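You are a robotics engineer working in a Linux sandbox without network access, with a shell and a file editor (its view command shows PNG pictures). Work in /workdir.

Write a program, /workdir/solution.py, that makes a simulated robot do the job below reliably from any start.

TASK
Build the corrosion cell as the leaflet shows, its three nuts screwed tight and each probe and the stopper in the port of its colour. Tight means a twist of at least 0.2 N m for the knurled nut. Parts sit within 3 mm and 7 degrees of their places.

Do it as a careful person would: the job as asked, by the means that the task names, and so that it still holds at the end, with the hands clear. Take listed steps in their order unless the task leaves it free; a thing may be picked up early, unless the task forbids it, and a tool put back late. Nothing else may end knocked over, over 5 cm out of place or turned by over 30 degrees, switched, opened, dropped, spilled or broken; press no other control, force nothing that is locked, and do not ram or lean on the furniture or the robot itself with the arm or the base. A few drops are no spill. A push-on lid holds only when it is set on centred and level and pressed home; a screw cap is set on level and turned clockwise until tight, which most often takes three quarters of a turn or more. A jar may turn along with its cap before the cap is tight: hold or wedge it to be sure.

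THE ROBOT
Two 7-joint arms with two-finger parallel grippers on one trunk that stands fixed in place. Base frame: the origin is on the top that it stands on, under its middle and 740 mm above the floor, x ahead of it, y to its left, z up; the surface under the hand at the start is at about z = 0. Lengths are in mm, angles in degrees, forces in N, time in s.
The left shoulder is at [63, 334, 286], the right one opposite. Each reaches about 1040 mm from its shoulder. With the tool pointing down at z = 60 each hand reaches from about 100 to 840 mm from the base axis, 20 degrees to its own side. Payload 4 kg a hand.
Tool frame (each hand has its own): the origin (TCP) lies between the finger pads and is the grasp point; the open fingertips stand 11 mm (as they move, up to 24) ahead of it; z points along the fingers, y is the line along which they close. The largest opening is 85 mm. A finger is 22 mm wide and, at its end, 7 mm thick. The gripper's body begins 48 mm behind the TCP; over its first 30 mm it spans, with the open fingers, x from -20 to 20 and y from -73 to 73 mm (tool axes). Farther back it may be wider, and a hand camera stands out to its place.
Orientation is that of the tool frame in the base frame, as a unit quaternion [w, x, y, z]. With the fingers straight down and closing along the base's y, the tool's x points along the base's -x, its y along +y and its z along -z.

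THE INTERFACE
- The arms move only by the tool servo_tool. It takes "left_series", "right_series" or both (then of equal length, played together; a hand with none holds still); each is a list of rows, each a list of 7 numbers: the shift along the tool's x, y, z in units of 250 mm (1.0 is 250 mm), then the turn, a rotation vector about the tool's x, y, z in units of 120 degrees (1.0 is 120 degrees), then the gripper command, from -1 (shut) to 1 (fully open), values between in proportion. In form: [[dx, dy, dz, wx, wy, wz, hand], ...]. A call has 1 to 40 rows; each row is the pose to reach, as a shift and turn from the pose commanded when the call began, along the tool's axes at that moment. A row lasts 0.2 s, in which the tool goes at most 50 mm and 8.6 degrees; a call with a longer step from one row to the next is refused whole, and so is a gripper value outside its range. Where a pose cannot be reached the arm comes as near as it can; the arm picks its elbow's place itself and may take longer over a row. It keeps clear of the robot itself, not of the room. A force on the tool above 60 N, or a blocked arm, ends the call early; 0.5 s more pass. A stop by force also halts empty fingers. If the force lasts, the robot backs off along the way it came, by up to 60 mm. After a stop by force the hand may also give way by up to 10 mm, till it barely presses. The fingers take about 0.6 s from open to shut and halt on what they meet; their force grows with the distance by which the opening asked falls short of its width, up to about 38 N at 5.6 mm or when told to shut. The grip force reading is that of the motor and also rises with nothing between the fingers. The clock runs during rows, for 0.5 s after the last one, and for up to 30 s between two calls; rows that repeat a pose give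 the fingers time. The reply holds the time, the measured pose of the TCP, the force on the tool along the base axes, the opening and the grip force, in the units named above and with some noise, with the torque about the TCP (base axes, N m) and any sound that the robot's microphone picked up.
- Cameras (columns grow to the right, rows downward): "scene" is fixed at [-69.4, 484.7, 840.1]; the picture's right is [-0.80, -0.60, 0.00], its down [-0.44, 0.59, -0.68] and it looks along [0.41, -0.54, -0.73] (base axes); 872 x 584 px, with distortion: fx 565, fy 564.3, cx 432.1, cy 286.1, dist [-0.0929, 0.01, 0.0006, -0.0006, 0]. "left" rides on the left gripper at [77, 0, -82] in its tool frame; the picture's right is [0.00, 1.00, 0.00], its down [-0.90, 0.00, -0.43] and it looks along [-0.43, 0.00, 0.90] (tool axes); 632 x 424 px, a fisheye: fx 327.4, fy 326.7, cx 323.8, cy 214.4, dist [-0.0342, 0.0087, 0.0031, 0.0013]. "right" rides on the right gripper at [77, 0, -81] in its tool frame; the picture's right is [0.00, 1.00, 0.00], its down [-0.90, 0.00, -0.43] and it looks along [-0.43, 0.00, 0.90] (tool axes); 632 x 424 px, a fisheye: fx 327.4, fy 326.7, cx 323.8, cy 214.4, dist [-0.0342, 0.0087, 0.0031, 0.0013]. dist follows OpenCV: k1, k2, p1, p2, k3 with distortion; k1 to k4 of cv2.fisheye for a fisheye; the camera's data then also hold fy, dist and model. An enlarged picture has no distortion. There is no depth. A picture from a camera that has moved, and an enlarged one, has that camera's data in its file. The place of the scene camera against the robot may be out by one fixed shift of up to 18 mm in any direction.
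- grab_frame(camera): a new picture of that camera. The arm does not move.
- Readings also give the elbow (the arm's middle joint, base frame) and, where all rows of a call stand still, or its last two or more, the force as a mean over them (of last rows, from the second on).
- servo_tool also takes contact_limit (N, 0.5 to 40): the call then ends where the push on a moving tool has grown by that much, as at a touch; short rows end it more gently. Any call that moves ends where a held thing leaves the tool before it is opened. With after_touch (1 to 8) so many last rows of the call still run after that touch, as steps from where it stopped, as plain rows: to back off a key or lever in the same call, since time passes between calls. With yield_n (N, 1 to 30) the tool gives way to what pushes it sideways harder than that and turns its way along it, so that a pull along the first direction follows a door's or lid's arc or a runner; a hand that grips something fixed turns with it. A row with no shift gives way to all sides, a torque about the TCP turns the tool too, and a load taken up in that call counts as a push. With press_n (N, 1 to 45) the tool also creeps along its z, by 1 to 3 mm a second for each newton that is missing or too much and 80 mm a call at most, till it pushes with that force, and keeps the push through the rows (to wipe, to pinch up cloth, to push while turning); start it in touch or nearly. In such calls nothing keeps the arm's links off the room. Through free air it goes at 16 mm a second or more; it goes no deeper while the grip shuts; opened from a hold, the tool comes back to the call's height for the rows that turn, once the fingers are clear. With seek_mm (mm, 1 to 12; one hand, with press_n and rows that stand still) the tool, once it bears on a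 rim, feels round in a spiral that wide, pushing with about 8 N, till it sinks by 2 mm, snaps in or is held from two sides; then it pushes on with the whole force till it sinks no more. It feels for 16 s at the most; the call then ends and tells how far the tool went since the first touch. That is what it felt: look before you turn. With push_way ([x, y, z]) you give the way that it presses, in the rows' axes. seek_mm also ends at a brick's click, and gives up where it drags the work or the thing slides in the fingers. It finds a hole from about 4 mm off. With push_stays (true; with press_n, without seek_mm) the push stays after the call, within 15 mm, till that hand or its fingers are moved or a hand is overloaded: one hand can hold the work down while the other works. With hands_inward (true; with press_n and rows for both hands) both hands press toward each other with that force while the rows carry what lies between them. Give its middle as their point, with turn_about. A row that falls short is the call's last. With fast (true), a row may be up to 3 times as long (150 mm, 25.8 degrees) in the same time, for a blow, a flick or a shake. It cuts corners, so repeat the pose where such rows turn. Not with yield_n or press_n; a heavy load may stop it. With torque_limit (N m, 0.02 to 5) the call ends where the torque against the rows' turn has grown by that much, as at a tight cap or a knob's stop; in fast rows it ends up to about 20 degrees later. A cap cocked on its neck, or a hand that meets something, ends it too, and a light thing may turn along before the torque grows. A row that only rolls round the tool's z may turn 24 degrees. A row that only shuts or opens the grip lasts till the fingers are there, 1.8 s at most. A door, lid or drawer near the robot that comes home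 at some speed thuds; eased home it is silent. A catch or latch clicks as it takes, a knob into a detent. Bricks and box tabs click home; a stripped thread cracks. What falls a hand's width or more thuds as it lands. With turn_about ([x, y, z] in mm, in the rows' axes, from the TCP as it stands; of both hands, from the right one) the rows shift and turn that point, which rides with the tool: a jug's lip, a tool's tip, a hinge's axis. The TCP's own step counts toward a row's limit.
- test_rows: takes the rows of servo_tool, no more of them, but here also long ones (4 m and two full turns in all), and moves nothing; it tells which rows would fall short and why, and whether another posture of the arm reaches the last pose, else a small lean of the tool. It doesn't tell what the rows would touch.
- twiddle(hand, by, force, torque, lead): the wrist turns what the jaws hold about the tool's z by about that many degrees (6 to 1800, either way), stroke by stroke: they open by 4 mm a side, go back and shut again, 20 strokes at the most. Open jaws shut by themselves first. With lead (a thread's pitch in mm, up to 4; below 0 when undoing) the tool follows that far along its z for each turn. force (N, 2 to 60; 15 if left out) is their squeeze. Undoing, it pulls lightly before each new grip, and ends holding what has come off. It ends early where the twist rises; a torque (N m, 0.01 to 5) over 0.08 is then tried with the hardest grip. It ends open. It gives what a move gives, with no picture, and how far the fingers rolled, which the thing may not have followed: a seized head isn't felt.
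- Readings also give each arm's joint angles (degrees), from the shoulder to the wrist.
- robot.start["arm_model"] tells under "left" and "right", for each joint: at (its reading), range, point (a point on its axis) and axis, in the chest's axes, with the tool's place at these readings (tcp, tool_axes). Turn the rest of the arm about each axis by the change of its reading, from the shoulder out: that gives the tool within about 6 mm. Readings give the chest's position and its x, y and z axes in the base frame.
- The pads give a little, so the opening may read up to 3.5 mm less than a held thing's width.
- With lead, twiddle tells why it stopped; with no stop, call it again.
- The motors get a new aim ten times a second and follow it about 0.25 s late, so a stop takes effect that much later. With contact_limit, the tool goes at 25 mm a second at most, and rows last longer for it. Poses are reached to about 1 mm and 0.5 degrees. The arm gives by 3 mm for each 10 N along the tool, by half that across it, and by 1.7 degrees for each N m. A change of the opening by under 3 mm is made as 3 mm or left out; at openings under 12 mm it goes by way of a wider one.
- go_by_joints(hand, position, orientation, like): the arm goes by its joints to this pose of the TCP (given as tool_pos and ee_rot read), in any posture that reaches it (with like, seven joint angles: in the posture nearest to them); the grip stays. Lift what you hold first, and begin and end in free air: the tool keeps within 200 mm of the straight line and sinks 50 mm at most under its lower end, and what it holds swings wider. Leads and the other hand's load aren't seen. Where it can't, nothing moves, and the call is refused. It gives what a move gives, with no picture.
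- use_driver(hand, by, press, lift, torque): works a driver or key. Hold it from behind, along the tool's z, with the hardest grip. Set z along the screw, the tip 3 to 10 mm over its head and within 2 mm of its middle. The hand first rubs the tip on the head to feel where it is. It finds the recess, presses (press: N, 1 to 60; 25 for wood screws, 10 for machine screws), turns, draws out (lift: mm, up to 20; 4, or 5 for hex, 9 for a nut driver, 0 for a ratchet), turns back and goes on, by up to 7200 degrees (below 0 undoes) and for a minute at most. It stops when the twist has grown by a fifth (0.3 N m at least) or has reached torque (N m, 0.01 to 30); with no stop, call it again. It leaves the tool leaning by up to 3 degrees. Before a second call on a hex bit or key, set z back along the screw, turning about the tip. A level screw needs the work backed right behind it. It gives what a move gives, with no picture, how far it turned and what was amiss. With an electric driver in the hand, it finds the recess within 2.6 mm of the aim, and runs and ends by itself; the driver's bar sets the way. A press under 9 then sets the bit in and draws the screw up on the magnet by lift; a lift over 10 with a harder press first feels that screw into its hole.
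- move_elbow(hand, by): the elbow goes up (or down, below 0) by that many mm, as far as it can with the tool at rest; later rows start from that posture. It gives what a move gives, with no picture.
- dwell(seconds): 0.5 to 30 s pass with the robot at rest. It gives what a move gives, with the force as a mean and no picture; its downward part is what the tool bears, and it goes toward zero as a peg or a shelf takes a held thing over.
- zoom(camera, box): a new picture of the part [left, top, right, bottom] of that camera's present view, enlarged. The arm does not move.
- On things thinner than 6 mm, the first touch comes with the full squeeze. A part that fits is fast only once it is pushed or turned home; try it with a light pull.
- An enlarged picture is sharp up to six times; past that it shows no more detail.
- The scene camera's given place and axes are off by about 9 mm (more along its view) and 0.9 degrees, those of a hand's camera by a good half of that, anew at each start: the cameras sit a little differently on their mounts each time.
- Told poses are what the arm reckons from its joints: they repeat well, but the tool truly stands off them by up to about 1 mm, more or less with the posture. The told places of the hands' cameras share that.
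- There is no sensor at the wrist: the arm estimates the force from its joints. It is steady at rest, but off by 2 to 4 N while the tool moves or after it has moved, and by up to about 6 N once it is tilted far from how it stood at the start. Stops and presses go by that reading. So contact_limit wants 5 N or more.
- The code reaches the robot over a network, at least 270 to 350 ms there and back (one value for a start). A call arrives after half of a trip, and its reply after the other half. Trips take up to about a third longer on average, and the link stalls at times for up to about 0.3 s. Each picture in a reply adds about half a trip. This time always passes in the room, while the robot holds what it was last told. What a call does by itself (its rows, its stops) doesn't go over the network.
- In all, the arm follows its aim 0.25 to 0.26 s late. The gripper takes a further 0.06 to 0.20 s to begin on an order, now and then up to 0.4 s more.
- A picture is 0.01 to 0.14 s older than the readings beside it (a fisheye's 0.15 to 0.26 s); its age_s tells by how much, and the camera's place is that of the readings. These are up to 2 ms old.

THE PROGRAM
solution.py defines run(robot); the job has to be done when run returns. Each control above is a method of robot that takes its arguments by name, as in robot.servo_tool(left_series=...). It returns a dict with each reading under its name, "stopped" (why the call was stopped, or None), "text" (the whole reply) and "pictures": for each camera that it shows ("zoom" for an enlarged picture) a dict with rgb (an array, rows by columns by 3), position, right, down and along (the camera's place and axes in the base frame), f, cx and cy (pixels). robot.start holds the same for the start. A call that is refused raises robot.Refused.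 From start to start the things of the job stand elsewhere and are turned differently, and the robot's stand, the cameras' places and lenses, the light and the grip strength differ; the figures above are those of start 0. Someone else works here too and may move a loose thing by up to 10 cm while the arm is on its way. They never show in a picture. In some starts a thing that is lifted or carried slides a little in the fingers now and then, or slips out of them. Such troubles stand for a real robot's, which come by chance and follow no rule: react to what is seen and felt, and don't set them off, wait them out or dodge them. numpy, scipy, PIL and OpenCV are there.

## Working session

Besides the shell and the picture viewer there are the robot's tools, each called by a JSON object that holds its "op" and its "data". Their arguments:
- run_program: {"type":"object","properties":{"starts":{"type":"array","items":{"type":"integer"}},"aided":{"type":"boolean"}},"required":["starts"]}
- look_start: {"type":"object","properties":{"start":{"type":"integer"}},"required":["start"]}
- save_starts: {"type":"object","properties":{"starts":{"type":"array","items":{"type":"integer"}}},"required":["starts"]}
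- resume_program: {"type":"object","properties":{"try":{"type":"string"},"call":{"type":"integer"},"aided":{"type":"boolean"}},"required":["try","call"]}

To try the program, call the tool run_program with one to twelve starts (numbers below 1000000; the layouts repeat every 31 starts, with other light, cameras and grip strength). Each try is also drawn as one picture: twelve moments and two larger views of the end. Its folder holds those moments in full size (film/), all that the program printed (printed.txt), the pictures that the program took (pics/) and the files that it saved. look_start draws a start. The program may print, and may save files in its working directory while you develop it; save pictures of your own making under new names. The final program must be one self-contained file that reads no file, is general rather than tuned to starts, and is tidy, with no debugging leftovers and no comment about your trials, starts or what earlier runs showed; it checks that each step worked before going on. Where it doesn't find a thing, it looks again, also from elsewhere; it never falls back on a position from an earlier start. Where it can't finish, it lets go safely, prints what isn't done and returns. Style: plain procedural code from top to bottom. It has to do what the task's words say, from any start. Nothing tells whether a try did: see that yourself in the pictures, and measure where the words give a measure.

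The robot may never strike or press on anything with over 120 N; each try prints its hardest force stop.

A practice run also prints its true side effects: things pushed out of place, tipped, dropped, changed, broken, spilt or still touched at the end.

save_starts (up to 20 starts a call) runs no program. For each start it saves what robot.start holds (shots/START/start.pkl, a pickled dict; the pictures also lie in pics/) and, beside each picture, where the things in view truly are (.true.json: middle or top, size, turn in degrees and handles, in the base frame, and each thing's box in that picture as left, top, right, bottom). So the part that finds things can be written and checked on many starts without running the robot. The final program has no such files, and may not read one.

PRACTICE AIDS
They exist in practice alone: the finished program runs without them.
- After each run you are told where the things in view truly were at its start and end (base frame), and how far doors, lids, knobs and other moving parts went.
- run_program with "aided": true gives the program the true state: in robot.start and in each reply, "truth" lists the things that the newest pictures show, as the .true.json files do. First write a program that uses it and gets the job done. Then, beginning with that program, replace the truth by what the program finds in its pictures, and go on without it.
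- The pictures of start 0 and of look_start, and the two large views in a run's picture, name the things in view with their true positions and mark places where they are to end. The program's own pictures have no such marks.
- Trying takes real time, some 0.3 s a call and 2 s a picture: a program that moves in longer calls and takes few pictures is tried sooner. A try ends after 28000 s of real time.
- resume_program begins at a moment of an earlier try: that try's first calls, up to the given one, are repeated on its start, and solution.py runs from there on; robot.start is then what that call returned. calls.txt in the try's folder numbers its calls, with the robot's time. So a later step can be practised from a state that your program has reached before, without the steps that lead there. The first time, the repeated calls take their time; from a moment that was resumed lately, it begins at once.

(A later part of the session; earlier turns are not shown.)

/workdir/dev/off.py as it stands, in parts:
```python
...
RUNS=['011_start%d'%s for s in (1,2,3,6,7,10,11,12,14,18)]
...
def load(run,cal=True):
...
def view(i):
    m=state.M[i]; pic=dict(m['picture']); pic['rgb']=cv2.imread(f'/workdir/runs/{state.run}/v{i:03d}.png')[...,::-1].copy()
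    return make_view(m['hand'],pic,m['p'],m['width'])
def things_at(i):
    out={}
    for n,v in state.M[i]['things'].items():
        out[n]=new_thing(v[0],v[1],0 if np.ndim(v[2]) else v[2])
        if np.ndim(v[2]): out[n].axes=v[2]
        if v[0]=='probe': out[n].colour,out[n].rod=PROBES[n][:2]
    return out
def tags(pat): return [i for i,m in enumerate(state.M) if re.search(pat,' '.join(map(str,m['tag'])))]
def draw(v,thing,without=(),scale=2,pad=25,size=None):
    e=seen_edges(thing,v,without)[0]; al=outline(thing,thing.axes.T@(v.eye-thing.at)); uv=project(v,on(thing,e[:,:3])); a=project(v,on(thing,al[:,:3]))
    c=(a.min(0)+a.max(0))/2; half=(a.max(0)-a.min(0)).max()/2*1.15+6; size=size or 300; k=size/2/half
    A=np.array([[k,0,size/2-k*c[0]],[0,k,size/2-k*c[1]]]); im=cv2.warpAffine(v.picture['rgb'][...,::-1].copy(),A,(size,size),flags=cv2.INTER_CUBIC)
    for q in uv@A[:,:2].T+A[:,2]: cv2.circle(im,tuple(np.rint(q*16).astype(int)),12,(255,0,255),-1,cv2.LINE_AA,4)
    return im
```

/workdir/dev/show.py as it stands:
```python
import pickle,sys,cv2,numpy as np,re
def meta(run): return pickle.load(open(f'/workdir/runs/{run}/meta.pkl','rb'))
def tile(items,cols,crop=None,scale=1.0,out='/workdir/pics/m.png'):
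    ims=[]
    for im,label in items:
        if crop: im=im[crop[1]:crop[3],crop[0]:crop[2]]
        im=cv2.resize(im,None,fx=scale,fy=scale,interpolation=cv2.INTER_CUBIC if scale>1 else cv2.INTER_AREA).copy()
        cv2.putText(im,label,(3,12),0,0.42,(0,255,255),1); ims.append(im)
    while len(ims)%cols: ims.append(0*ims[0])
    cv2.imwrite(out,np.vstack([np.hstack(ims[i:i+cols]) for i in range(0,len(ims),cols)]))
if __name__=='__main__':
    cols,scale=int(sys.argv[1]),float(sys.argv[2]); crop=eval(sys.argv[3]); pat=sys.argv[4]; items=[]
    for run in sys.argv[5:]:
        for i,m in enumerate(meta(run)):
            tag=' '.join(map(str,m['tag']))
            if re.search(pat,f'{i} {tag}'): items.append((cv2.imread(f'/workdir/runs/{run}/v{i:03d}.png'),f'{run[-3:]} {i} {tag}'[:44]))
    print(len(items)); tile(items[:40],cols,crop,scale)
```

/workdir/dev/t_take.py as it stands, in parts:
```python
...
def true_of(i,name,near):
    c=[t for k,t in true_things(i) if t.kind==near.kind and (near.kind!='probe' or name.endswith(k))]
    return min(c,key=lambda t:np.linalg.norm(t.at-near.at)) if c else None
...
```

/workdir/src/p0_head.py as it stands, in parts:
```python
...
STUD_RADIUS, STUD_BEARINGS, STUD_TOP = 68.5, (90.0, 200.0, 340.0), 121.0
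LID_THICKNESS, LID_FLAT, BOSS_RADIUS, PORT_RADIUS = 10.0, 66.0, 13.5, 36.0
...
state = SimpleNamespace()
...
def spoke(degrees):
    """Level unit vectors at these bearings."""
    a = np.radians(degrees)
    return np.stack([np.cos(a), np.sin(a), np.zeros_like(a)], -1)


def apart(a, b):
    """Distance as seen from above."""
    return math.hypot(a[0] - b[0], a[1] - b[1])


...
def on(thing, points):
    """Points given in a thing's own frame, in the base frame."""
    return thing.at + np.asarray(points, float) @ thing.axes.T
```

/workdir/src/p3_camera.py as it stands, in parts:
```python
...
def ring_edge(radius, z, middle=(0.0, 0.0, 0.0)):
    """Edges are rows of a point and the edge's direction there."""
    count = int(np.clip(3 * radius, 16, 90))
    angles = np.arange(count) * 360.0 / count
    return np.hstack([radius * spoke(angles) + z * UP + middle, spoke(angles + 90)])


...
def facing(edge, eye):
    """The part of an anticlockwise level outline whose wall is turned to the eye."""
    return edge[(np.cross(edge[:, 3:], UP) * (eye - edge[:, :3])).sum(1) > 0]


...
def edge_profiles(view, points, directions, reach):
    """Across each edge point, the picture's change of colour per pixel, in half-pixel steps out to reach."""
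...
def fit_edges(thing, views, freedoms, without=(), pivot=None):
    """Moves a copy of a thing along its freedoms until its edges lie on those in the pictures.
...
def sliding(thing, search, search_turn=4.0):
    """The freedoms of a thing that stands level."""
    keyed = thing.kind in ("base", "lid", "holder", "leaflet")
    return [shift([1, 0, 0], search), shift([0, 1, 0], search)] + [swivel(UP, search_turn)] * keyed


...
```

View /workdir/pics/m.png

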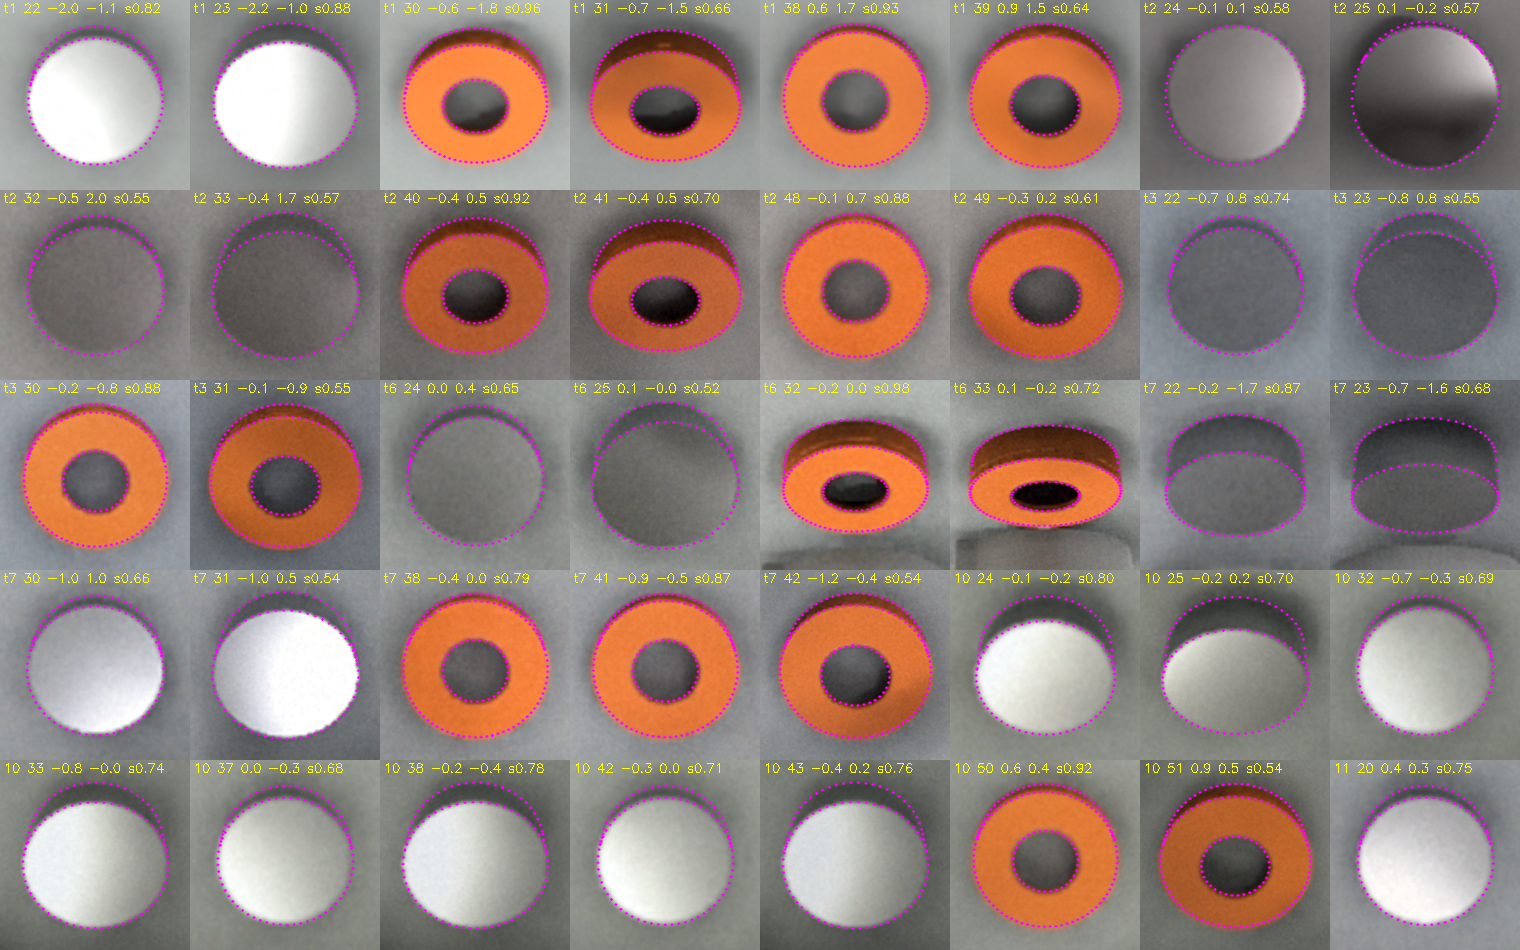

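```bash
cd /workdir && python3 dev/t_take.py '^take (.*electrode|port|temp|gas)' 011_start1 011_start2 011_start3 011_start7 >/dev/null; cp pics/m.png pics/m1.png;  python3 dev/t_take.py '^take (tube|lid|first nut)' 011_start1 011_start2 011_start3 011_start7 >/dev/null
```

```text
(no output)
```

View /workdir/pics/m1.png

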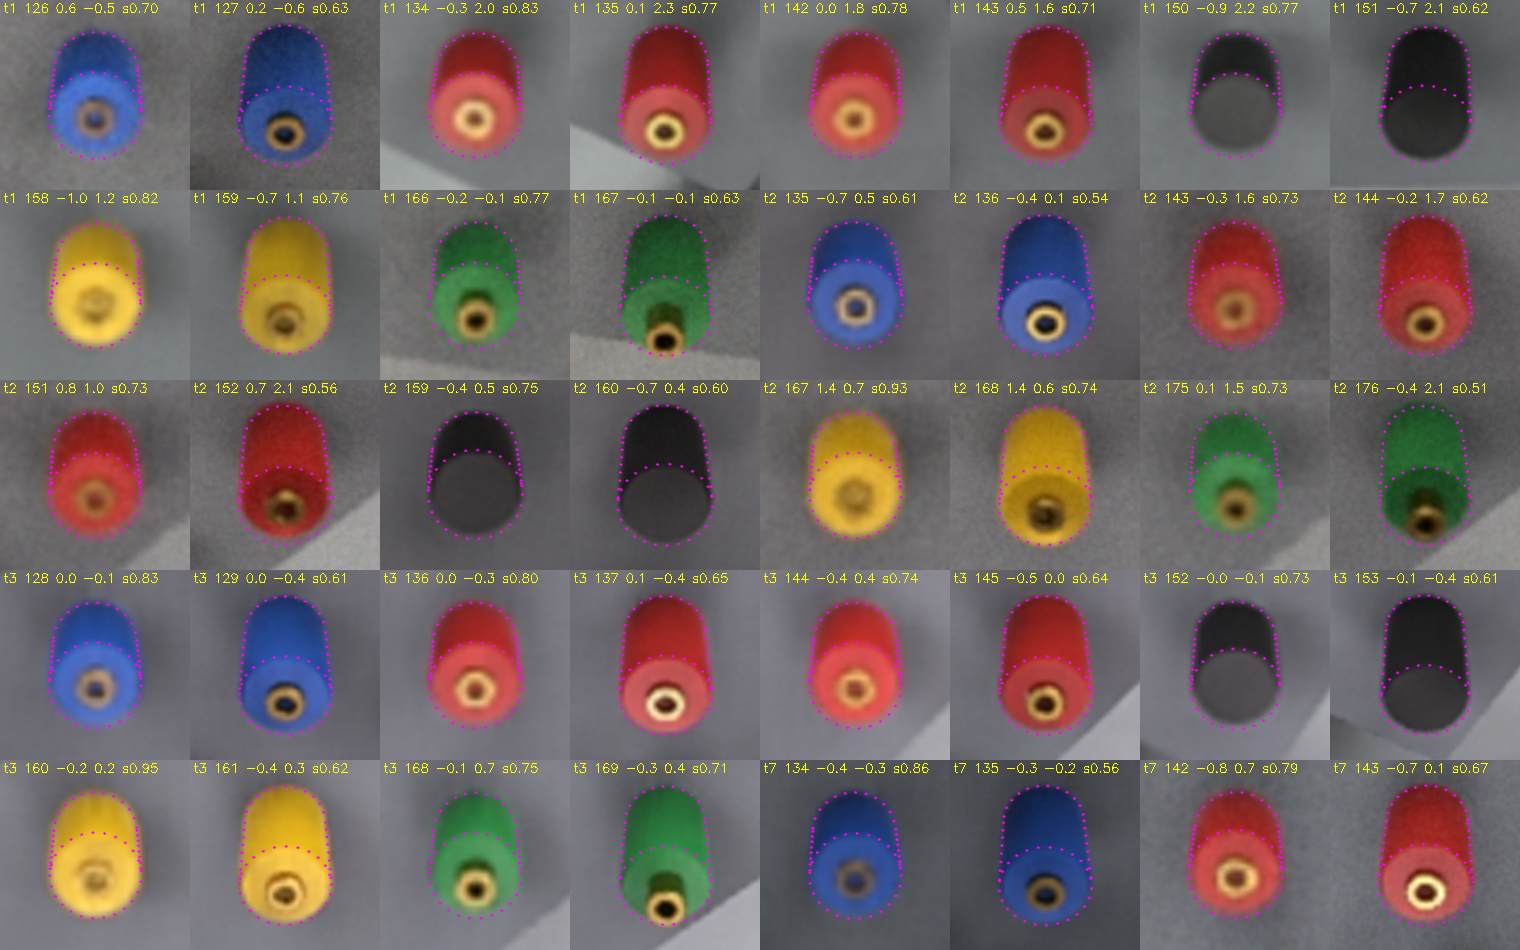

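View /workdir/pics/m.png

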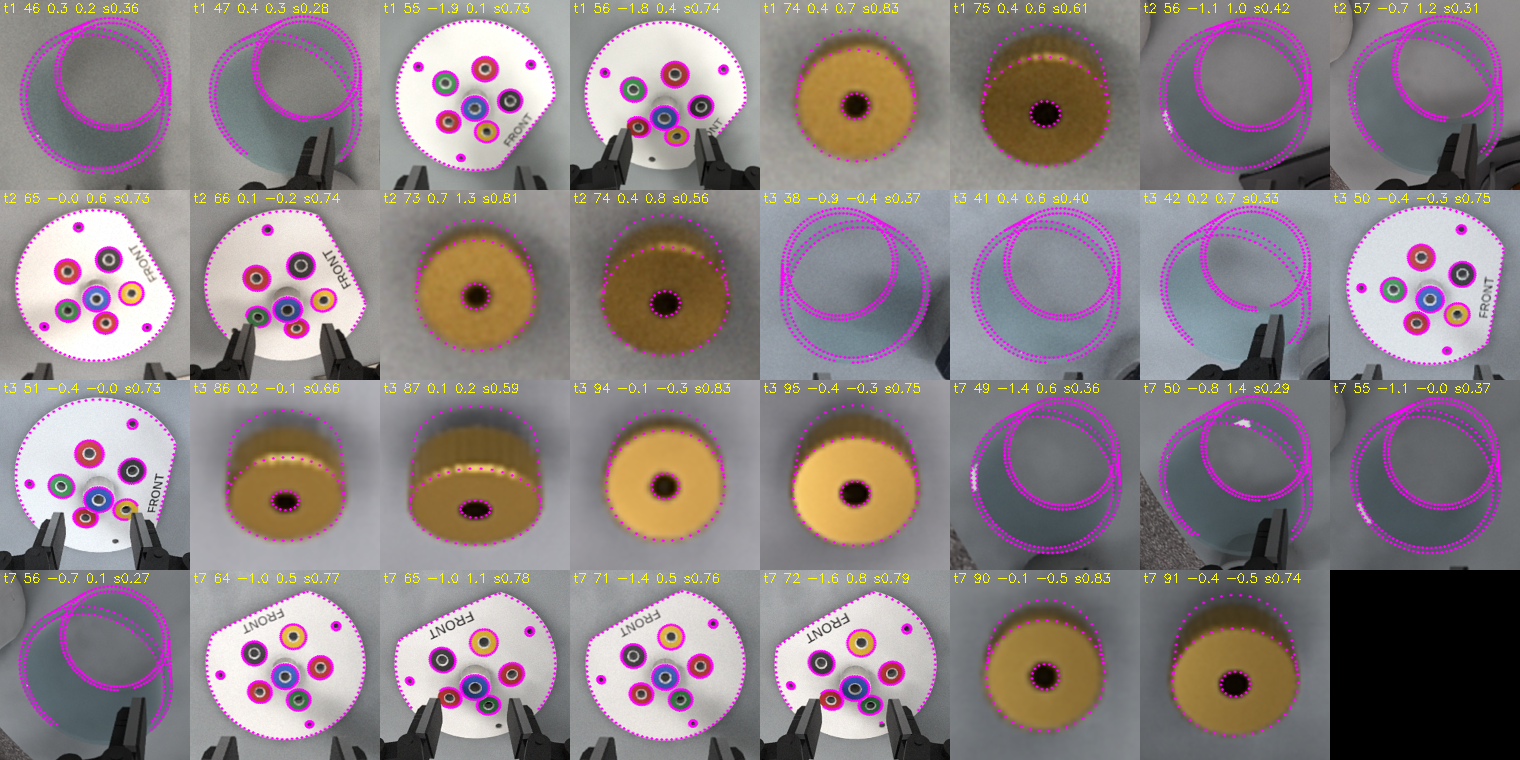

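```bash
cd /workdir && cat > dev/t_geo.py <<'EOF'
exec(open('/workdir/dev/t_take.py').read())
# radial profile statistics: for candidate rings (r,z) find the mean edge strength, to read off true radii
def scan(kind,pat,rs,zs,face=False,mid=(0,0,0)):
    acc=np.zeros((len(zs),len(rs))); n=0
    for run in RUNS:
        M=load(run)
        for i in tags(pat)[:6]:
            name=M[i]['tag'][1]; state.things=things_at(i); T=true_of(i,name,state.things[name])
            if T is None or apart(T.at,state.things[name].at)>10: continue
            v=view(i); f=fit_edges(T,[v],sliding(T,4),[name]); eye=f.axes.T@(v.eye-f.at); n+=1
            for a,z in enumerate(zs):
                for b,r in enumerate(rs):
                    e=ring_edge(r,z,mid)
                    if face: e=facing(e,eye)
                    ch=edge_profiles(v,on(f,e[:,:3]),e[:,3:]@f.axes.T,1)[2][:,2]
                    acc[a,b]+=np.sqrt(ch).mean()
    print(kind,n); print('     ',np.array(rs))
    for z,row in zip(zs,acc/n): print('%5.1f'%z,row)
scan('nut top','^take .*nut',np.arange(12,14.1,.25),[15,15.5,16,16.5])
scan('nut foot','^take .*nut',np.arange(10,14.1,.5),[0,2,3,4,5,6],True)
scan('nut bore','^take .*nut',np.arange(2,4.1,.25),[16])
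scan('cap top','^take cap',np.arange(24.5,26.6,.25),[11,11.5,12,12.5])
scan('cap bore','^take cap',np.arange(10,12.6,.25),[11.5,12,12.5])
scan('cap foot','^take cap',np.arange(24,26.6,.5),[0,1,2],True)
scan('disc top','^take disc',np.arange(19,21.1,.25),[13,13.5,14,14.5])
scan('probe top','^take .*(electrode|stopper)',np.arange(7.5,9.6,.25),[25,26,27])
scan('tube top','^take tube',np.arange(48.5,56,.5),[79,80,81])
scan('tube foot','^take tube',np.arange(48.5,56,.5),[0,1])
scan('lid hole','^take lid',np.arange(2.5,6,.25),[10],mid=STUD_RADIUS*spoke(90.))
scan('lid port','^take lid',np.arange(3,14,.5),[10,11,12],mid=PORT_RADIUS*spoke(18.))
scan('lid boss','^take lid',np.arange(3,15,.5),[29,30,31])
EOF
python3 dev/t_geo.py
cat > /tmp/a.py <<'EOF'
exec(open('/workdir/dev/t_take.py').read())
ims=[]
for run in RUNS:
    M=load(run)
    for i in tags('^take (.*electrode|port|temp|gas)'):
        name=M[i]['tag'][1]; state.things=things_at(i); T=true_of(i,name,state.things[name])
        v=view(i); f=fit_edges(T,[v],sliding(T,8),[name]); d=f.at-T.at
        if np.abs(d).max()>2.5:
            tt=[t for t in M[i]['truth'] if name.endswith(t['name'])]
            print(run,i,name,d,[(t['tilt'],t['foot_top_z']) for t in tt]); ims.append((draw(v,f,[name],size=190),'%s %d'%(run[-2:],i)))
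tile(ims,8)
EOF
python3 /tmp/a.py
```

```text
nut top 53
      [12.   12.25 12.5  12.75 13.   13.25 13.5  13.75 14.  ]
 15.0 [4.29 4.72 5.03 5.22 5.26 5.16 4.93 4.61 4.26]
 15.5 [4.4  4.86 5.19 5.35 5.34 5.19 4.92 4.58 4.19]
 16.0 [4.45 4.93 5.26 5.4  5.35 5.15 4.83 4.46 4.08]
 16.5 [4.43 4.89 5.21 5.34 5.27 5.04 4.71 4.33 3.94]
nut foot 53
      [10.  10.5 11.  11.5 12.  12.5 13.  13.5 14. ]
  0.0 [3.59 3.63 3.71 3.77 3.72 3.53 3.23 2.89 2.6 ]
  2.0 [3.62 3.59 3.59 3.71 3.84 3.85 3.65 3.24 2.8 ]
  3.0 [3.66 3.61 3.55 3.62 3.78 3.93 3.86 3.5  2.99]
  4.0 [3.74 3.67 3.54 3.51 3.65 3.89 4.   3.77 3.25]
  5.0 [3.87 3.8  3.61 3.47 3.47 3.73 4.02 3.98 3.56]
  6.0 [4.   4.   3.79 3.53 3.36 3.49 3.87 4.07 3.83]
nut bore 53
      [2.   2.25 2.5  2.75 3.   3.25 3.5  3.75 4.  ]
 16.0 [5.69 6.44 7.04 7.4  7.48 7.26 6.75 6.02 5.14]
cap top 29
      [24.5  24.75 25.   25.25 25.5  25.75 26.   26.25 26.5 ]
 11.0 [3.18 3.64 4.06 4.41 4.66 4.81 4.85 4.82 4.75]
 11.5 [3.23 3.73 4.2  4.6  4.9  5.07 5.11 5.05 4.92]
 12.0 [3.28 3.81 4.31 4.74 5.06 5.25 5.29 5.21 5.03]
 12.5 [3.34 3.87 4.36 4.8  5.12 5.32 5.36 5.26 5.05]
cap bore 29
      [10.   10.25 10.5  10.75 11.   11.25 11.5  11.75 12.   12.25 12.5 ]
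 11.5 [3.35 3.82 4.32 4.82 5.29 5.68 5.96 6.11 6.1  5.94 5.63]
 12.0 [3.34 3.82 4.33 4.84 5.33 5.75 6.07 6.24 6.25 6.09 5.76]
 12.5 [3.35 3.82 4.31 4.81 5.3  5.73 6.06 6.25 6.27 6.11 5.78]
cap foot 29
      [24.  24.5 25.  25.5 26.  26.5]
  0.0 [4.16 4.51 4.96 5.17 4.86 4.09]
  1.0 [3.98 4.16 4.59 5.05 5.09 4.55]
  2.0 [3.97 3.98 4.21 4.7  5.02 4.78]
disc top 32
      [19.   19.25 19.5  19.75 20.   20.25 20.5  20.75 21.  ]
 13.0 [4.09 4.48 4.74 4.82 4.71 4.43 4.02 3.54 3.08]
 13.5 [4.2  4.6  4.84 4.89 4.74 4.42 3.97 3.45 2.95]
 14.0 [4.26 4.62 4.82 4.84 4.66 4.31 3.84 3.32 2.82]
 14.5 [4.24 4.54 4.69 4.67 4.48 4.13 3.67 3.18 2.72]
probe top 54
      [7.5  7.75 8.   8.25 8.5  8.75 9.   9.25 9.5 ]
 25.0 [3.96 4.13 4.2  4.18 4.09 3.93 3.7  3.43 3.12]
 26.0 [4.11 4.28 4.32 4.24 4.06 3.81 3.5  3.17 2.84]
 27.0 [3.98 4.12 4.13 4.03 3.84 3.58 3.28 2.96 2.66]
tube top 21
      [48.5 49.  49.5 50.  50.5 51.  51.5 52.  52.5 53.  53.5 54.  54.5 55.  55.5]
 79.0 [1.34 1.65 1.98 2.19 2.19 2.04 1.84 1.62 1.41 1.31 1.4  1.67 2.03 2.32 2.44]
 80.0 [1.5  1.85 2.18 2.34 2.23 1.96 1.68 1.44 1.29 1.31 1.52 1.89 2.28 2.52 2.5 ]
 81.0 [1.76 2.02 2.21 2.27 2.1  1.79 1.53 1.37 1.36 1.53 1.82 2.14 2.4  2.47 2.31]
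tube foot 21
      [48.5 49.  49.5 50.  50.5 51.  51.5 52.  52.5 53.  53.5 54.  54.5 55.  55.5]
  0.0 [1.41 1.63 1.83 1.95 1.97 1.87 1.72 1.56 1.45 1.41 1.45 1.54 1.64 1.7  1.7 ]
  1.0 [1.52 1.73 1.91 1.99 1.95 1.8  1.62 1.47 1.39 1.4  1.48 1.57 1.66 1.7  1.67]
lid hole 22
      [2.5  2.75 3.   3.25 3.5  3.75 4.   4.25 4.5  4.75 5.   5.25 5.5  5.75]
 10.0 [6.85 7.34 7.68 7.85 7.82 7.61 7.24 6.72 6.11 5.44 4.76 4.1  3.49 2.94]
lid port 22
      [ 3.   3.5  4.   4.5  5.   5.5  6.   6.5  7.   7.5  8.   8.5  9.   9.5 10.  10.5 11.  11.5 12.  12.5 13.  13.5]
 10.0 [5.37 6.8  7.4  6.8  5.96 6.26 6.88 6.35 4.85 3.25 2.1  1.45 1.2  1.38 1.96 2.93 4.43 6.26 7.78 8.2  7.3  5.52]
 11.0 [5.46 6.42 6.74 6.5  6.42 6.55 6.66 6.09 4.7  3.19 2.06 1.42 1.23 1.49 2.12 3.16 4.68 6.43 7.76 8.03 7.05 5.28]
 12.0 [5.41 5.85 6.04 6.39 6.74 6.69 6.24 5.56 4.5  3.24 2.16 1.54 1.41 1.72 2.45 3.58 5.02 6.41 7.34 7.42 6.55 5.06]
lid boss 22
      [ 3.   3.5  4.   4.5  5.   5.5  6.   6.5  7.   7.5  8.   8.5  9.   9.5 10.  10.5 11.  11.5 12.  12.5 13.  13.5 14.  14.5]
 29.0 [4.76 6.66 7.65 7.1  5.72 5.57 6.09 5.69 4.46 3.1  2.06 1.43 1.16 1.24 1.65 2.43 3.73 5.39 6.76 7.11 6.34 5.49 4.83 4.14]
 30.0 [4.85 6.53 7.44 6.97 5.67 5.79 6.56 5.9  4.27 2.78 1.82 1.29 1.08 1.22 1.63 2.4  3.67 5.5  7.24 7.71 6.45 4.86 4.59 4.21]
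 31.0 [5.1  6.11 6.55 6.39 6.25 6.27 6.29 5.6  4.12 2.71 1.77 1.28 1.13 1.32 1.78 2.6  3.96 5.7  7.18 7.46 6.33 4.8  4.27 4.04]
011_start14 122 first graphite electrode [ 2.88 -3.64  0.  ] [(6, [52.0, 144.0]), (0, [38.0, 129.0])]
011_start14 123 first graphite electrode [ 4.38 -2.85  0.  ] [(6, [52.0, 144.0]), (0, [38.0, 129.0])]
011_start14 131 first graphite electrode [ 3.05 -3.51  0.  ] [(6, [52.0, 144.0]), (0, [38.0, 129.0])]
011_start14 132 first graphite electrode [ 4.12 -3.17  0.  ] [(6, [52.0, 144.0]), (0, [38.0, 129.0])]
011_start14 140 first graphite electrode [ 3.14 -3.51  0.  ] [(6, [52.0, 144.0]), (0, [38.0, 129.0])]
011_start14 141 first graphite electrode [ 2.85 -3.72  0.  ] [(6, [52.0, 144.0]), (0, [38.0, 129.0])]
011_start14 149 first graphite electrode [ 3.89 -2.68  0.  ] [(5, [52.0, 144.0]), (0, [38.0, 129.0])]
011_start14 150 first graphite electrode [ 3.2  -2.96  0.  ] [(5, [52.0, 144.0]), (0, [38.0, 129.0])]
011_start14 167 second graphite electrode [ 4.41 -1.85  0.  ] [(0, [42.0, 133.0]), (6, [52.0, 145.0])]
011_start14 168 second graphite electrode [ 3.95 -1.68  0.  ] [(0, [42.0, 133.0]), (6, [52.0, 145.0])]
011_start14 176 second graphite electrode [3.78 2.63 0.  ] [(0, [42.0, 133.0]), (6, [52.0, 144.0])]
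011_start14 177 second graphite electrode [2.65 2.39 0.  ] [(0, [42.0, 133.0]), (6, [52.0, 144.0])]
011_start14 185 second graphite electrode [5.96 0.72 0.  ] [(0, [42.0, 133.0]), (6, [51.0, 144.0])]
011_start14 186 second graphite electrode [7.76 1.2  0.  ] [(0, [42.0, 133.0]), (6, [51.0, 144.0])]
```

```bash
cd /workdir && grep -n '^##' runs/011_start14/log.txt | grep -v 'stroke\|cal \|survey' | cut -c1-190 | sed -n 25,110p
```

```text
143:## 320 332 deliver tube -3
147:## 326 344 set tube -1.31 stopped in row 9 (right hand): the force on the tool changed by as much as was asked; the commanded pose now lies on the row's line, as far along as the tool go
152:## 332 355 after tube
154:## 334 358 plan lid {hand=right lean=0 side=1 take=0.00 leave=111.00 goal={at=[277.0, -112.0, 94.0] yaw=7.00 seat=True} cost=5.43}
159:## 345 368 study base
165:## 359 382 take lid 45
168:## 366 388 take lid 0
172:## 372 397 gripped lid
175:## 376 409 lifted lid
180:## 389 428 deliver lid 37.00
183:## 394 435 deliver lid -3
187:## 401 448 set lid -0.00 None
192:## 408 468 after lid
194:## 410 471 plan first nut {hand=right lean=0 side=1 take=-10.00 leave=50.00 goal={at=[268.65, -44.01, 110.0] yaw=7.00 seat=True} cost=10.38}
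199:## 420 481 take first nut 45
202:## 426 491 take first nut 0
206:## 433 500 gripped first nut
209:## 437 511 lifted first nut
214:## 447 536 deliver first nut 21.00
217:## 451 544 deliver first nut -3
221:## 457 560 set first nut -0.00 None
226:## 464 578 after first nut
233:## 482 597 stand first nut
293:## 594 872 run first nut
295:## 595 875 plan third nut {hand=left lean=15 side=1 take=0.00 leave=-20.00 goal={at=[430.0, 180.0, 0.0] yaw=None seat=False} cost=22.74}
300:## 606 885 take third nut 45
303:## 612 892 take third nut 0
307:## 618 900 gripped third nut
310:## 623 909 lifted third nut
315:## 633 928 deliver third nut 10.00
318:## 642 943 deliver third nut -3
322:## 646 951 set third nut 1.70 None
327:## 654 963 after third nut
329:## 655 966 plan third nut {hand=left lean=0 side=1 take=-20.00 leave=-70.00 goal={at=[215.97, -143.1, 110.0] yaw=7.00 seat=True} cost=5.19}
334:## 664 977 take third nut 45
337:## 671 983 take third nut 0
341:## 677 990 gripped third nut
344:## 681 999 lifted third nut
349:## 690 1016 deliver third nut 21.00
352:## 695 1024 deliver third nut -3
356:## 700 1038 set third nut -0.20 None
361:## 708 1056 after third nut
367:## 715 1066 stand third nut
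427:## 825 1343 run third nut
429:## 826 1345 plan second nut {hand=left lean=35 side=1 take=110.00 leave=-20.00 goal={at=[430.0, 180.0, 0.0] yaw=None seat=False} cost=49.63}
434:## 845 1358 take second nut 45
437:## 851 1364 take second nut 0
441:## 857 1370 gripped second nut
444:## 862 1377 lifted second nut
450:## 875 1396 skip the left arm finds no way with the second nut
454:## 882 1405 stand first nut
458:## 923 1510 twiddled first nut 360.00
460:## 925 1512 tight first nut
466:## 941 1524 stand third nut
470:## 978 1626 twiddled third nut 217.00
472:## 980 1627 tight third nut
478:## 990 1635 stand first nut
482:## 1035 1751 twiddled first nut 540.00
484:## 1037 1752 tight first nut
490:## 1052 1763 stand third nut
494:## 1110 1897 twiddled third nut 540.00
496:## 1112 1899 tight third nut
502:## 1128 1908 stand first nut
506:## 1164 1973 twiddled first nut 220.00
508:## 1166 1974 tight first nut
514:## 1177 1981 stand third nut
518:## 1235 2113 twiddled third nut 401.00
520:## 1236 2115 tight third nut
526:## 1246 2122 stand first nut
530:## 1290 2242 twiddled first nut 540.00
532:## 1292 2244 tight first nut
538:## 1308 2256 stand third nut
542:## 1377 2445 twiddled third nut 453.00
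544:## 1379 2447 tight third nut
546:## 1380 2448 plan reference electrode {hand=right lean=0 side=1 take=-50.00 leave=50.00 goal={at=[277.04, -111.44, 124.0] yaw=7.00 seat=True} cost=5.98}
552:## 1394 2456 take reference electrode 45
555:## 1400 2460 take reference electrode 0
559:## 1406 2465 gripped reference electrode
562:## 1411 2471 lifted reference electrode
567:## 1419 2479 deliver reference electrode 96.00
570:## 1424 2484 deliver reference electrode -3
574:## 1435 2500 set reference electrode -0.10 stopped in row 34 (right hand): the force on the tool changed by as much as was asked; the commanded pose now lies on the row's line, as far al
579:## 1442 2510 after reference electrode
581:## 1443 2512 plan first graphite electrode {hand=right lean=0 side=1 take=0.00 leave=20.00 goal={at=[309.66, -96.22, 104.0] yaw=7.00 seat=True} cost=9.46}
586:## 1450 2516 take first graphite electrode 45
589:## 1456 2520 take first graphite electrode 0
```

```bash
cd /workdir && sed -n 578,660p runs/011_start14/log.txt | cut -c1-260; python3 dev/show.py 4 1.0 '(130,100,510,424)' '^(10[6-9]|11[0-9]|12[0-3]) ' 011_start14
```

```text
   567 servo r [276.4, -112.1, 263.3] F [1.5, -0.1, -1.8] Tz 0.11 w 28.3 0.1 j [19, 4, -28, 111, 2, 65, 2]  
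## 1442 2510 after reference electrode
   truth 112 [([277.0, -111.0, 95.0], -81.0, 0, [38.0, 153.0])]
## 1443 2512 plan first graphite electrode {hand=right lean=0 side=1 take=0.00 leave=20.00 goal={at=[309.66, -96.22, 104.0] yaw=7.00 seat=True} cost=9.46}
   570 servo r [276.6, -111.8, 330.1] F [1.2, -0.5, -2.2] Tz 0.06 w 28.3 0.0 j [18, 1, -27, 102, 0, 78, 4]  
   571 go_by r [363.1, -347.6, 330.1] F [2.6, 0.2, 0.3] Tz -0.05 w 28.3 0.2 j [-6, 0, -3, 103, 0, 78, 3]  
   572 servo r [363.0, -346.8, 259.4] F [-0.2, -0.2, 1.2] Tz 0.16 w 28.3 0.0 j [-6, 3, -3, 113, 0, 64, 3]  
   574 servo r [363.0, -346.8, 259.5] F [0.0, 0.1, 0.8] Tz 0.16 w 36.3 0.1 j [-6, 3, -3, 113, 0, 64, 3]  
## 1450 2516 take first graphite electrode 45
   truth 113 [([363.0, -347.0, 84.0], 180.0, 0, [38.0, 129.0])]
   577 servo r [363.0, -346.8, 174.5] F [0.9, 0.9, 1.5] Tz 0.09 w 36.3 0.1 j [-6, 10, -3, 123, 1, 47, 3] {'contact_limit': 12} 
## 1456 2520 take first graphite electrode 0
   truth 114 [([363.0, -347.0, 84.0], 180.0, 0, [38.0, 129.0])]
   580 servo r [363.1, -346.8, 128.8] F [1.0, -0.3, 1.8] Tz 0.21 w 36.3 0.0 j [-4, 16, 0, 127, 0, 37, 4] {'contact_limit': 12} 
   581 servo r [363.3, -346.8, 129.1] F [1.1, -0.3, 2.2] Tz 0.21 w 16.8 23.1 j [-4, 16, 0, 127, 0, 37, 4]  
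## 1463 2524 gripped first graphite electrode
   truth 115 [([363.0, -346.0, 84.0], 180.0, 0, [38.0, 129.0])]
   584 servo r [362.8, -347.1, 239.8] F [0.3, -1.1, -1.8] Tz -0.08 w 16.8 22.6 j [-4, 4, 0, 116, 0, 60, 4]  
## 1467 2529 lifted first graphite electrode
   truth 116 [([363.0, -347.0, 194.0], 180.0, 0, [148.0, 239.0])]
   587 servo r [362.1, -347.1, 330.2] F [2.0, -0.1, -1.6] Tz 0.04 w 16.8 22.4 j [-4, -1, 0, 103, 0, 78, 4]  
   588 go_by r [309.5, -95.7, 330.2] F [1.9, -1.3, -0.9] Tz 0.18 w 16.8 23.0 j [42, 5, -1, 97, 0, 78, -23]  
   589 servo r [309.3, -96.6, 245.3] F [1.3, -0.3, -0.1] Tz 0.06 w 16.8 23.1 j [41, 9, -2, 109, 0, 62, -23]  
## 1475 2537 deliver first graphite electrode 72.00
   truth 117 [([309.0, -96.0, 200.0], -161.0, 0, [154.0, 245.0])]
   592 servo r [310.5, -96.6, 205.4] F [1.0, 0.7, 1.7] Tz 0.19 w 16.8 22.8 j [41, 12, -2, 114, 0, 54, -23] {'contact_limit': 12} 
## 1480 2542 deliver first graphite electrode -3
   truth 118 [([310.0, -96.0, 160.0], -161.0, 0, [114.0, 205.0])]
   595 servo r [309.7, -95.8, 203.4] F [1.3, 0.7, 0.7] Tz 0.18 w 16.8 22.7 j [42, 12, -2, 114, 1, 54, -24]  
   596 servo r [309.7, -96.1, 144.2] F [2.3, -0.9, 2.0] Tz 0.06 w 16.8 22.5 j [42, 18, -2, 120, 1, 42, -24] {'contact_limit': 8} ["stopped in row 23 (right hand): the force on the tool changed by as much as was asked; the commanded pose now lies on the row's l
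## 1489 2556 set first graphite electrode 11.10 stopped in row 23 (right hand): the force on the tool changed by as much as was asked; the commanded pose now lies on the row's line, as far along as the tool got
   truth 119 [([310.0, -96.0, 99.0], -160.0, 0, [53.0, 144.0])]
   599 servo r [310.6, -98.1, 143.7] F [1.7, -0.4, -1.4] Tz 0.14 w 16.8 22.7 j [39, 18, -3, 120, 0, 41, -21] {'press_n': 12, 'seek_mm': 4, 'push_way': [0.0, 0.0, 0.9999999999999999]} ['the right tool went since the first touch: [0.6, -2.2, -0.3]', 'stopped in 
## 1497 2585 sought first graphite electrode [0.7, -2.0, 10.6] 30.0, -280.0]
the right tool went since the first touch: [0.6, -2.2, -0.3]
chest position: [-0.1, -0.2, 286.0]
chest axes: [[1.0, 0.0, 0.0], [0.0, 1.0, 0.0], [0.0, 0.0, 1.0]]
stopped in row 4 (right hand): it sank and bears again, or is held from two sides; the commanded pose is now the measured one
   truth 120 [([310.0, -97.0, 98.0], -160.0, 2, [52.0, 144.0])]
   602 servo r [310.6, -98.1, 143.6] F [2.0, -0.6, -1.4] Tz 0.14 w 28.8 0.0 j [39, 18, -3, 120, 0, 41, -21]  
   603 servo r [310.3, -98.4, 169.1] F [0.9, 1.0, -2.0] Tz -0.07 w 28.8 0.0 j [39, 15, -3, 118, 0, 46, -21]  
   604 servo r [310.6, -99.0, 253.8] F [1.1, -0.7, -1.3] Tz 0.37 w 28.8 0.0 j [39, 8, -3, 109, -1, 63, -21]  
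## 1504 2598 after first graphite electrode
   truth 121 [([310.0, -96.0, 98.0], -159.0, 6, [52.0, 144.0])]
## 1505 2600 SHIFT first graphite electrode [310.3, -97.5, 104.0] [310.0, -96.0, 114.0]
## 1505 2600 plan first graphite electrode {hand=right lean=0 side=1 take=20.00 leave=20.00 goal={at=[309.66, -96.22, 104.0] yaw=7.00 seat=True} cost=13.84}
   607 servo r [310.5, -98.8, 330.1] F [2.2, -0.1, 0.3] Tz 0.11 w 28.8 0.0 j [38, 4, -4, 98, -1, 77, -21]  
   608 go_by r [310.1, -95.7, 329.8] F [2.1, -1.2, -1.1] Tz 0.11 w 28.8 0.1 j [39, 5, -4, 97, 0, 78, -23]  
   609 servo r [309.7, -96.4, 273.1] F [1.3, 0.6, 0.7] Tz 0.04 w 28.8 0.1 j [39, 7, -4, 105, 0, 68, -23]  
   611 servo r [309.8, -96.3, 273.4] F [1.5, 0.7, 0.8] Tz 0.04 w 36.8 0.1 j [39, 7, -4, 105, 0, 68, -23]  
## 1512 2603 take first graphite electrode 45
   truth 122 [([310.0, -96.0, 98.0], -159.0, 6, [52.0, 144.0])]
   614 servo r [309.8, -96.0, 188.8] F [-0.3, -0.8, 1.1] Tz 0.09 w 36.8 0.2 j [42, 14, -1, 115, 0, 51, -23] {'contact_limit': 12} 
## 1518 2607 take first graphite electrode 0
   truth 123 [([310.0, -96.0, 98.0], -159.0, 6, [52.0, 144.0])]
   617 servo r [310.1, -96.0, 143.3] F [0.7, 0.1, 0.4] Tz -0.08 w 36.8 0.1 j [42, 18, -1, 120, 1, 42, -24] {'contact_limit': 12} 
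   618 servo r [310.4, -95.8, 144.1] F [0.6, 0.3, 2.2] Tz 0.02 w 17.2 22.5 j [42, 18, -1, 120, 1, 42, -24]  
## 1524 2615 gripped first graphite electrode
   truth 124 [([310.0, -96.0, 99.0], -158.0, 1, [53.0, 144.0])]
   621 servo r [310.3, -96.1, 253.4] F [2.2, -0.9, -1.1] Tz 0.04 w 16.8 23.2 j [42, 8, -2, 108, 1, 64, -24]  
## 1529 2628 lifted first graphite electrode
   truth 125 [([310.0, -96.0, 208.0], -157.0, 1, [162.0, 254.0])]
   624 servo r [310.2, -96.2, 330.4] F [-0.4, -0.5, -1.0] Tz -0.1 w 16.8 22.5 j [41, 5, -2, 97, 0, 78, -24]  
   625 go_by r [310.2, -96.3, 330.2] F [0.1, -0.6, -0.7] Tz -0.06 w 16.8 22.9 j [41, 5, -2, 97, 0, 78, -23]  
   626 servo r [309.7, -96.7, 245.8] F [1.4, 0.3, -0.3] Tz 0.18 w 16.8 22.8 j [40, 9, -3, 109, 0, 62, -23]  
## 1535 2634 deliver first graphite electrode 72.00
   truth 126 [([309.0, -96.0, 201.0], -157.0, 0, [155.0, 246.0])]
   629 servo r [310.3, -96.0, 205.7] F [1.0, -1.1, 0.1] Tz 0.33 w 16.8 22.9 j [40, 12, -3, 114, 0, 54, -23] {'contact_limit': 12} 
## 1539 2639 deliver first graphite electrode -3
   truth 127 [([310.0, -96.0, 160.0], -157.0, 0, [115.0, 206.0])]
   632 servo r [310.1, -96.0, 204.6] F [1.1, -0.3, 0.7] Tz 0.3 w 16.8 22.9 j [41, 12, -3, 114, 1, 54, -24]  
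   633 servo r [309.8, -96.0, 144.1] F [1.9, -0.7, 1.9] Tz 0.28 w 16.8 23.0 j [41, 18, -3, 119, 2, 42, -25] {'contact_limit': 8} ["stopped in row 23 (right hand): the force on the tool changed by as much as was asked; the commanded pose now lies on the row's l
## 1548 2654 set first graphite electrode 10.00 stopped in row 23 (right hand): the force on the tool changed by as much as was asked; the commanded pose now lies on the row's line, as far along as the tool got
   truth 128 [([310.0, -96.0, 99.0], -157.0, 0, [53.0, 144.0])]
   636 servo r [310.9, -98.1, 143.9] F [1.3, 1.0, 0.2] Tz -0.02 w 16.8 22.4 j [38, 18, -4, 120, 0, 41, -21] {'press_n': 12, 'seek_mm': 4, 'push_way': [0.0, 0.0, 0.9999999999999999]} ['the right tool went since the first touch: [0.7, -2.3, -0.1]', 'stopped in r
## 1556 2686 sought first graphite electrode [0.8, -2.0, 9.8] 30.0, -280.0]
the right tool went since the first touch: [0.7, -2.3, -0.1]
chest position: [-0.1, -0.2, 286.0]
chest axes: [[1.0, 0.0, 0.0], [0.0, 1.0, 0.0], [0.0, 0.0, 1.0]]
stopped in row 4 (right hand): it sank and bears again, or is held from two sides; the commanded pose is now the measured one
   truth 129 [([310.0, -97.0, 98.0], -157.0, 2, [53.0, 144.0])]
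   639 servo r [310.9, -98.1, 143.8] F [1.6, 0.9, 0.1] Tz -0.02 w 28.8 0.0 j [38, 18, -4, 120, 0, 41, -21]  
   640 servo r [310.8, -98.2, 169.5] F [1.8, -0.1, -2.5] Tz 0.04 w 28.8 0.1 j [38, 15, -4, 118, 0, 46, -21]  
18
```

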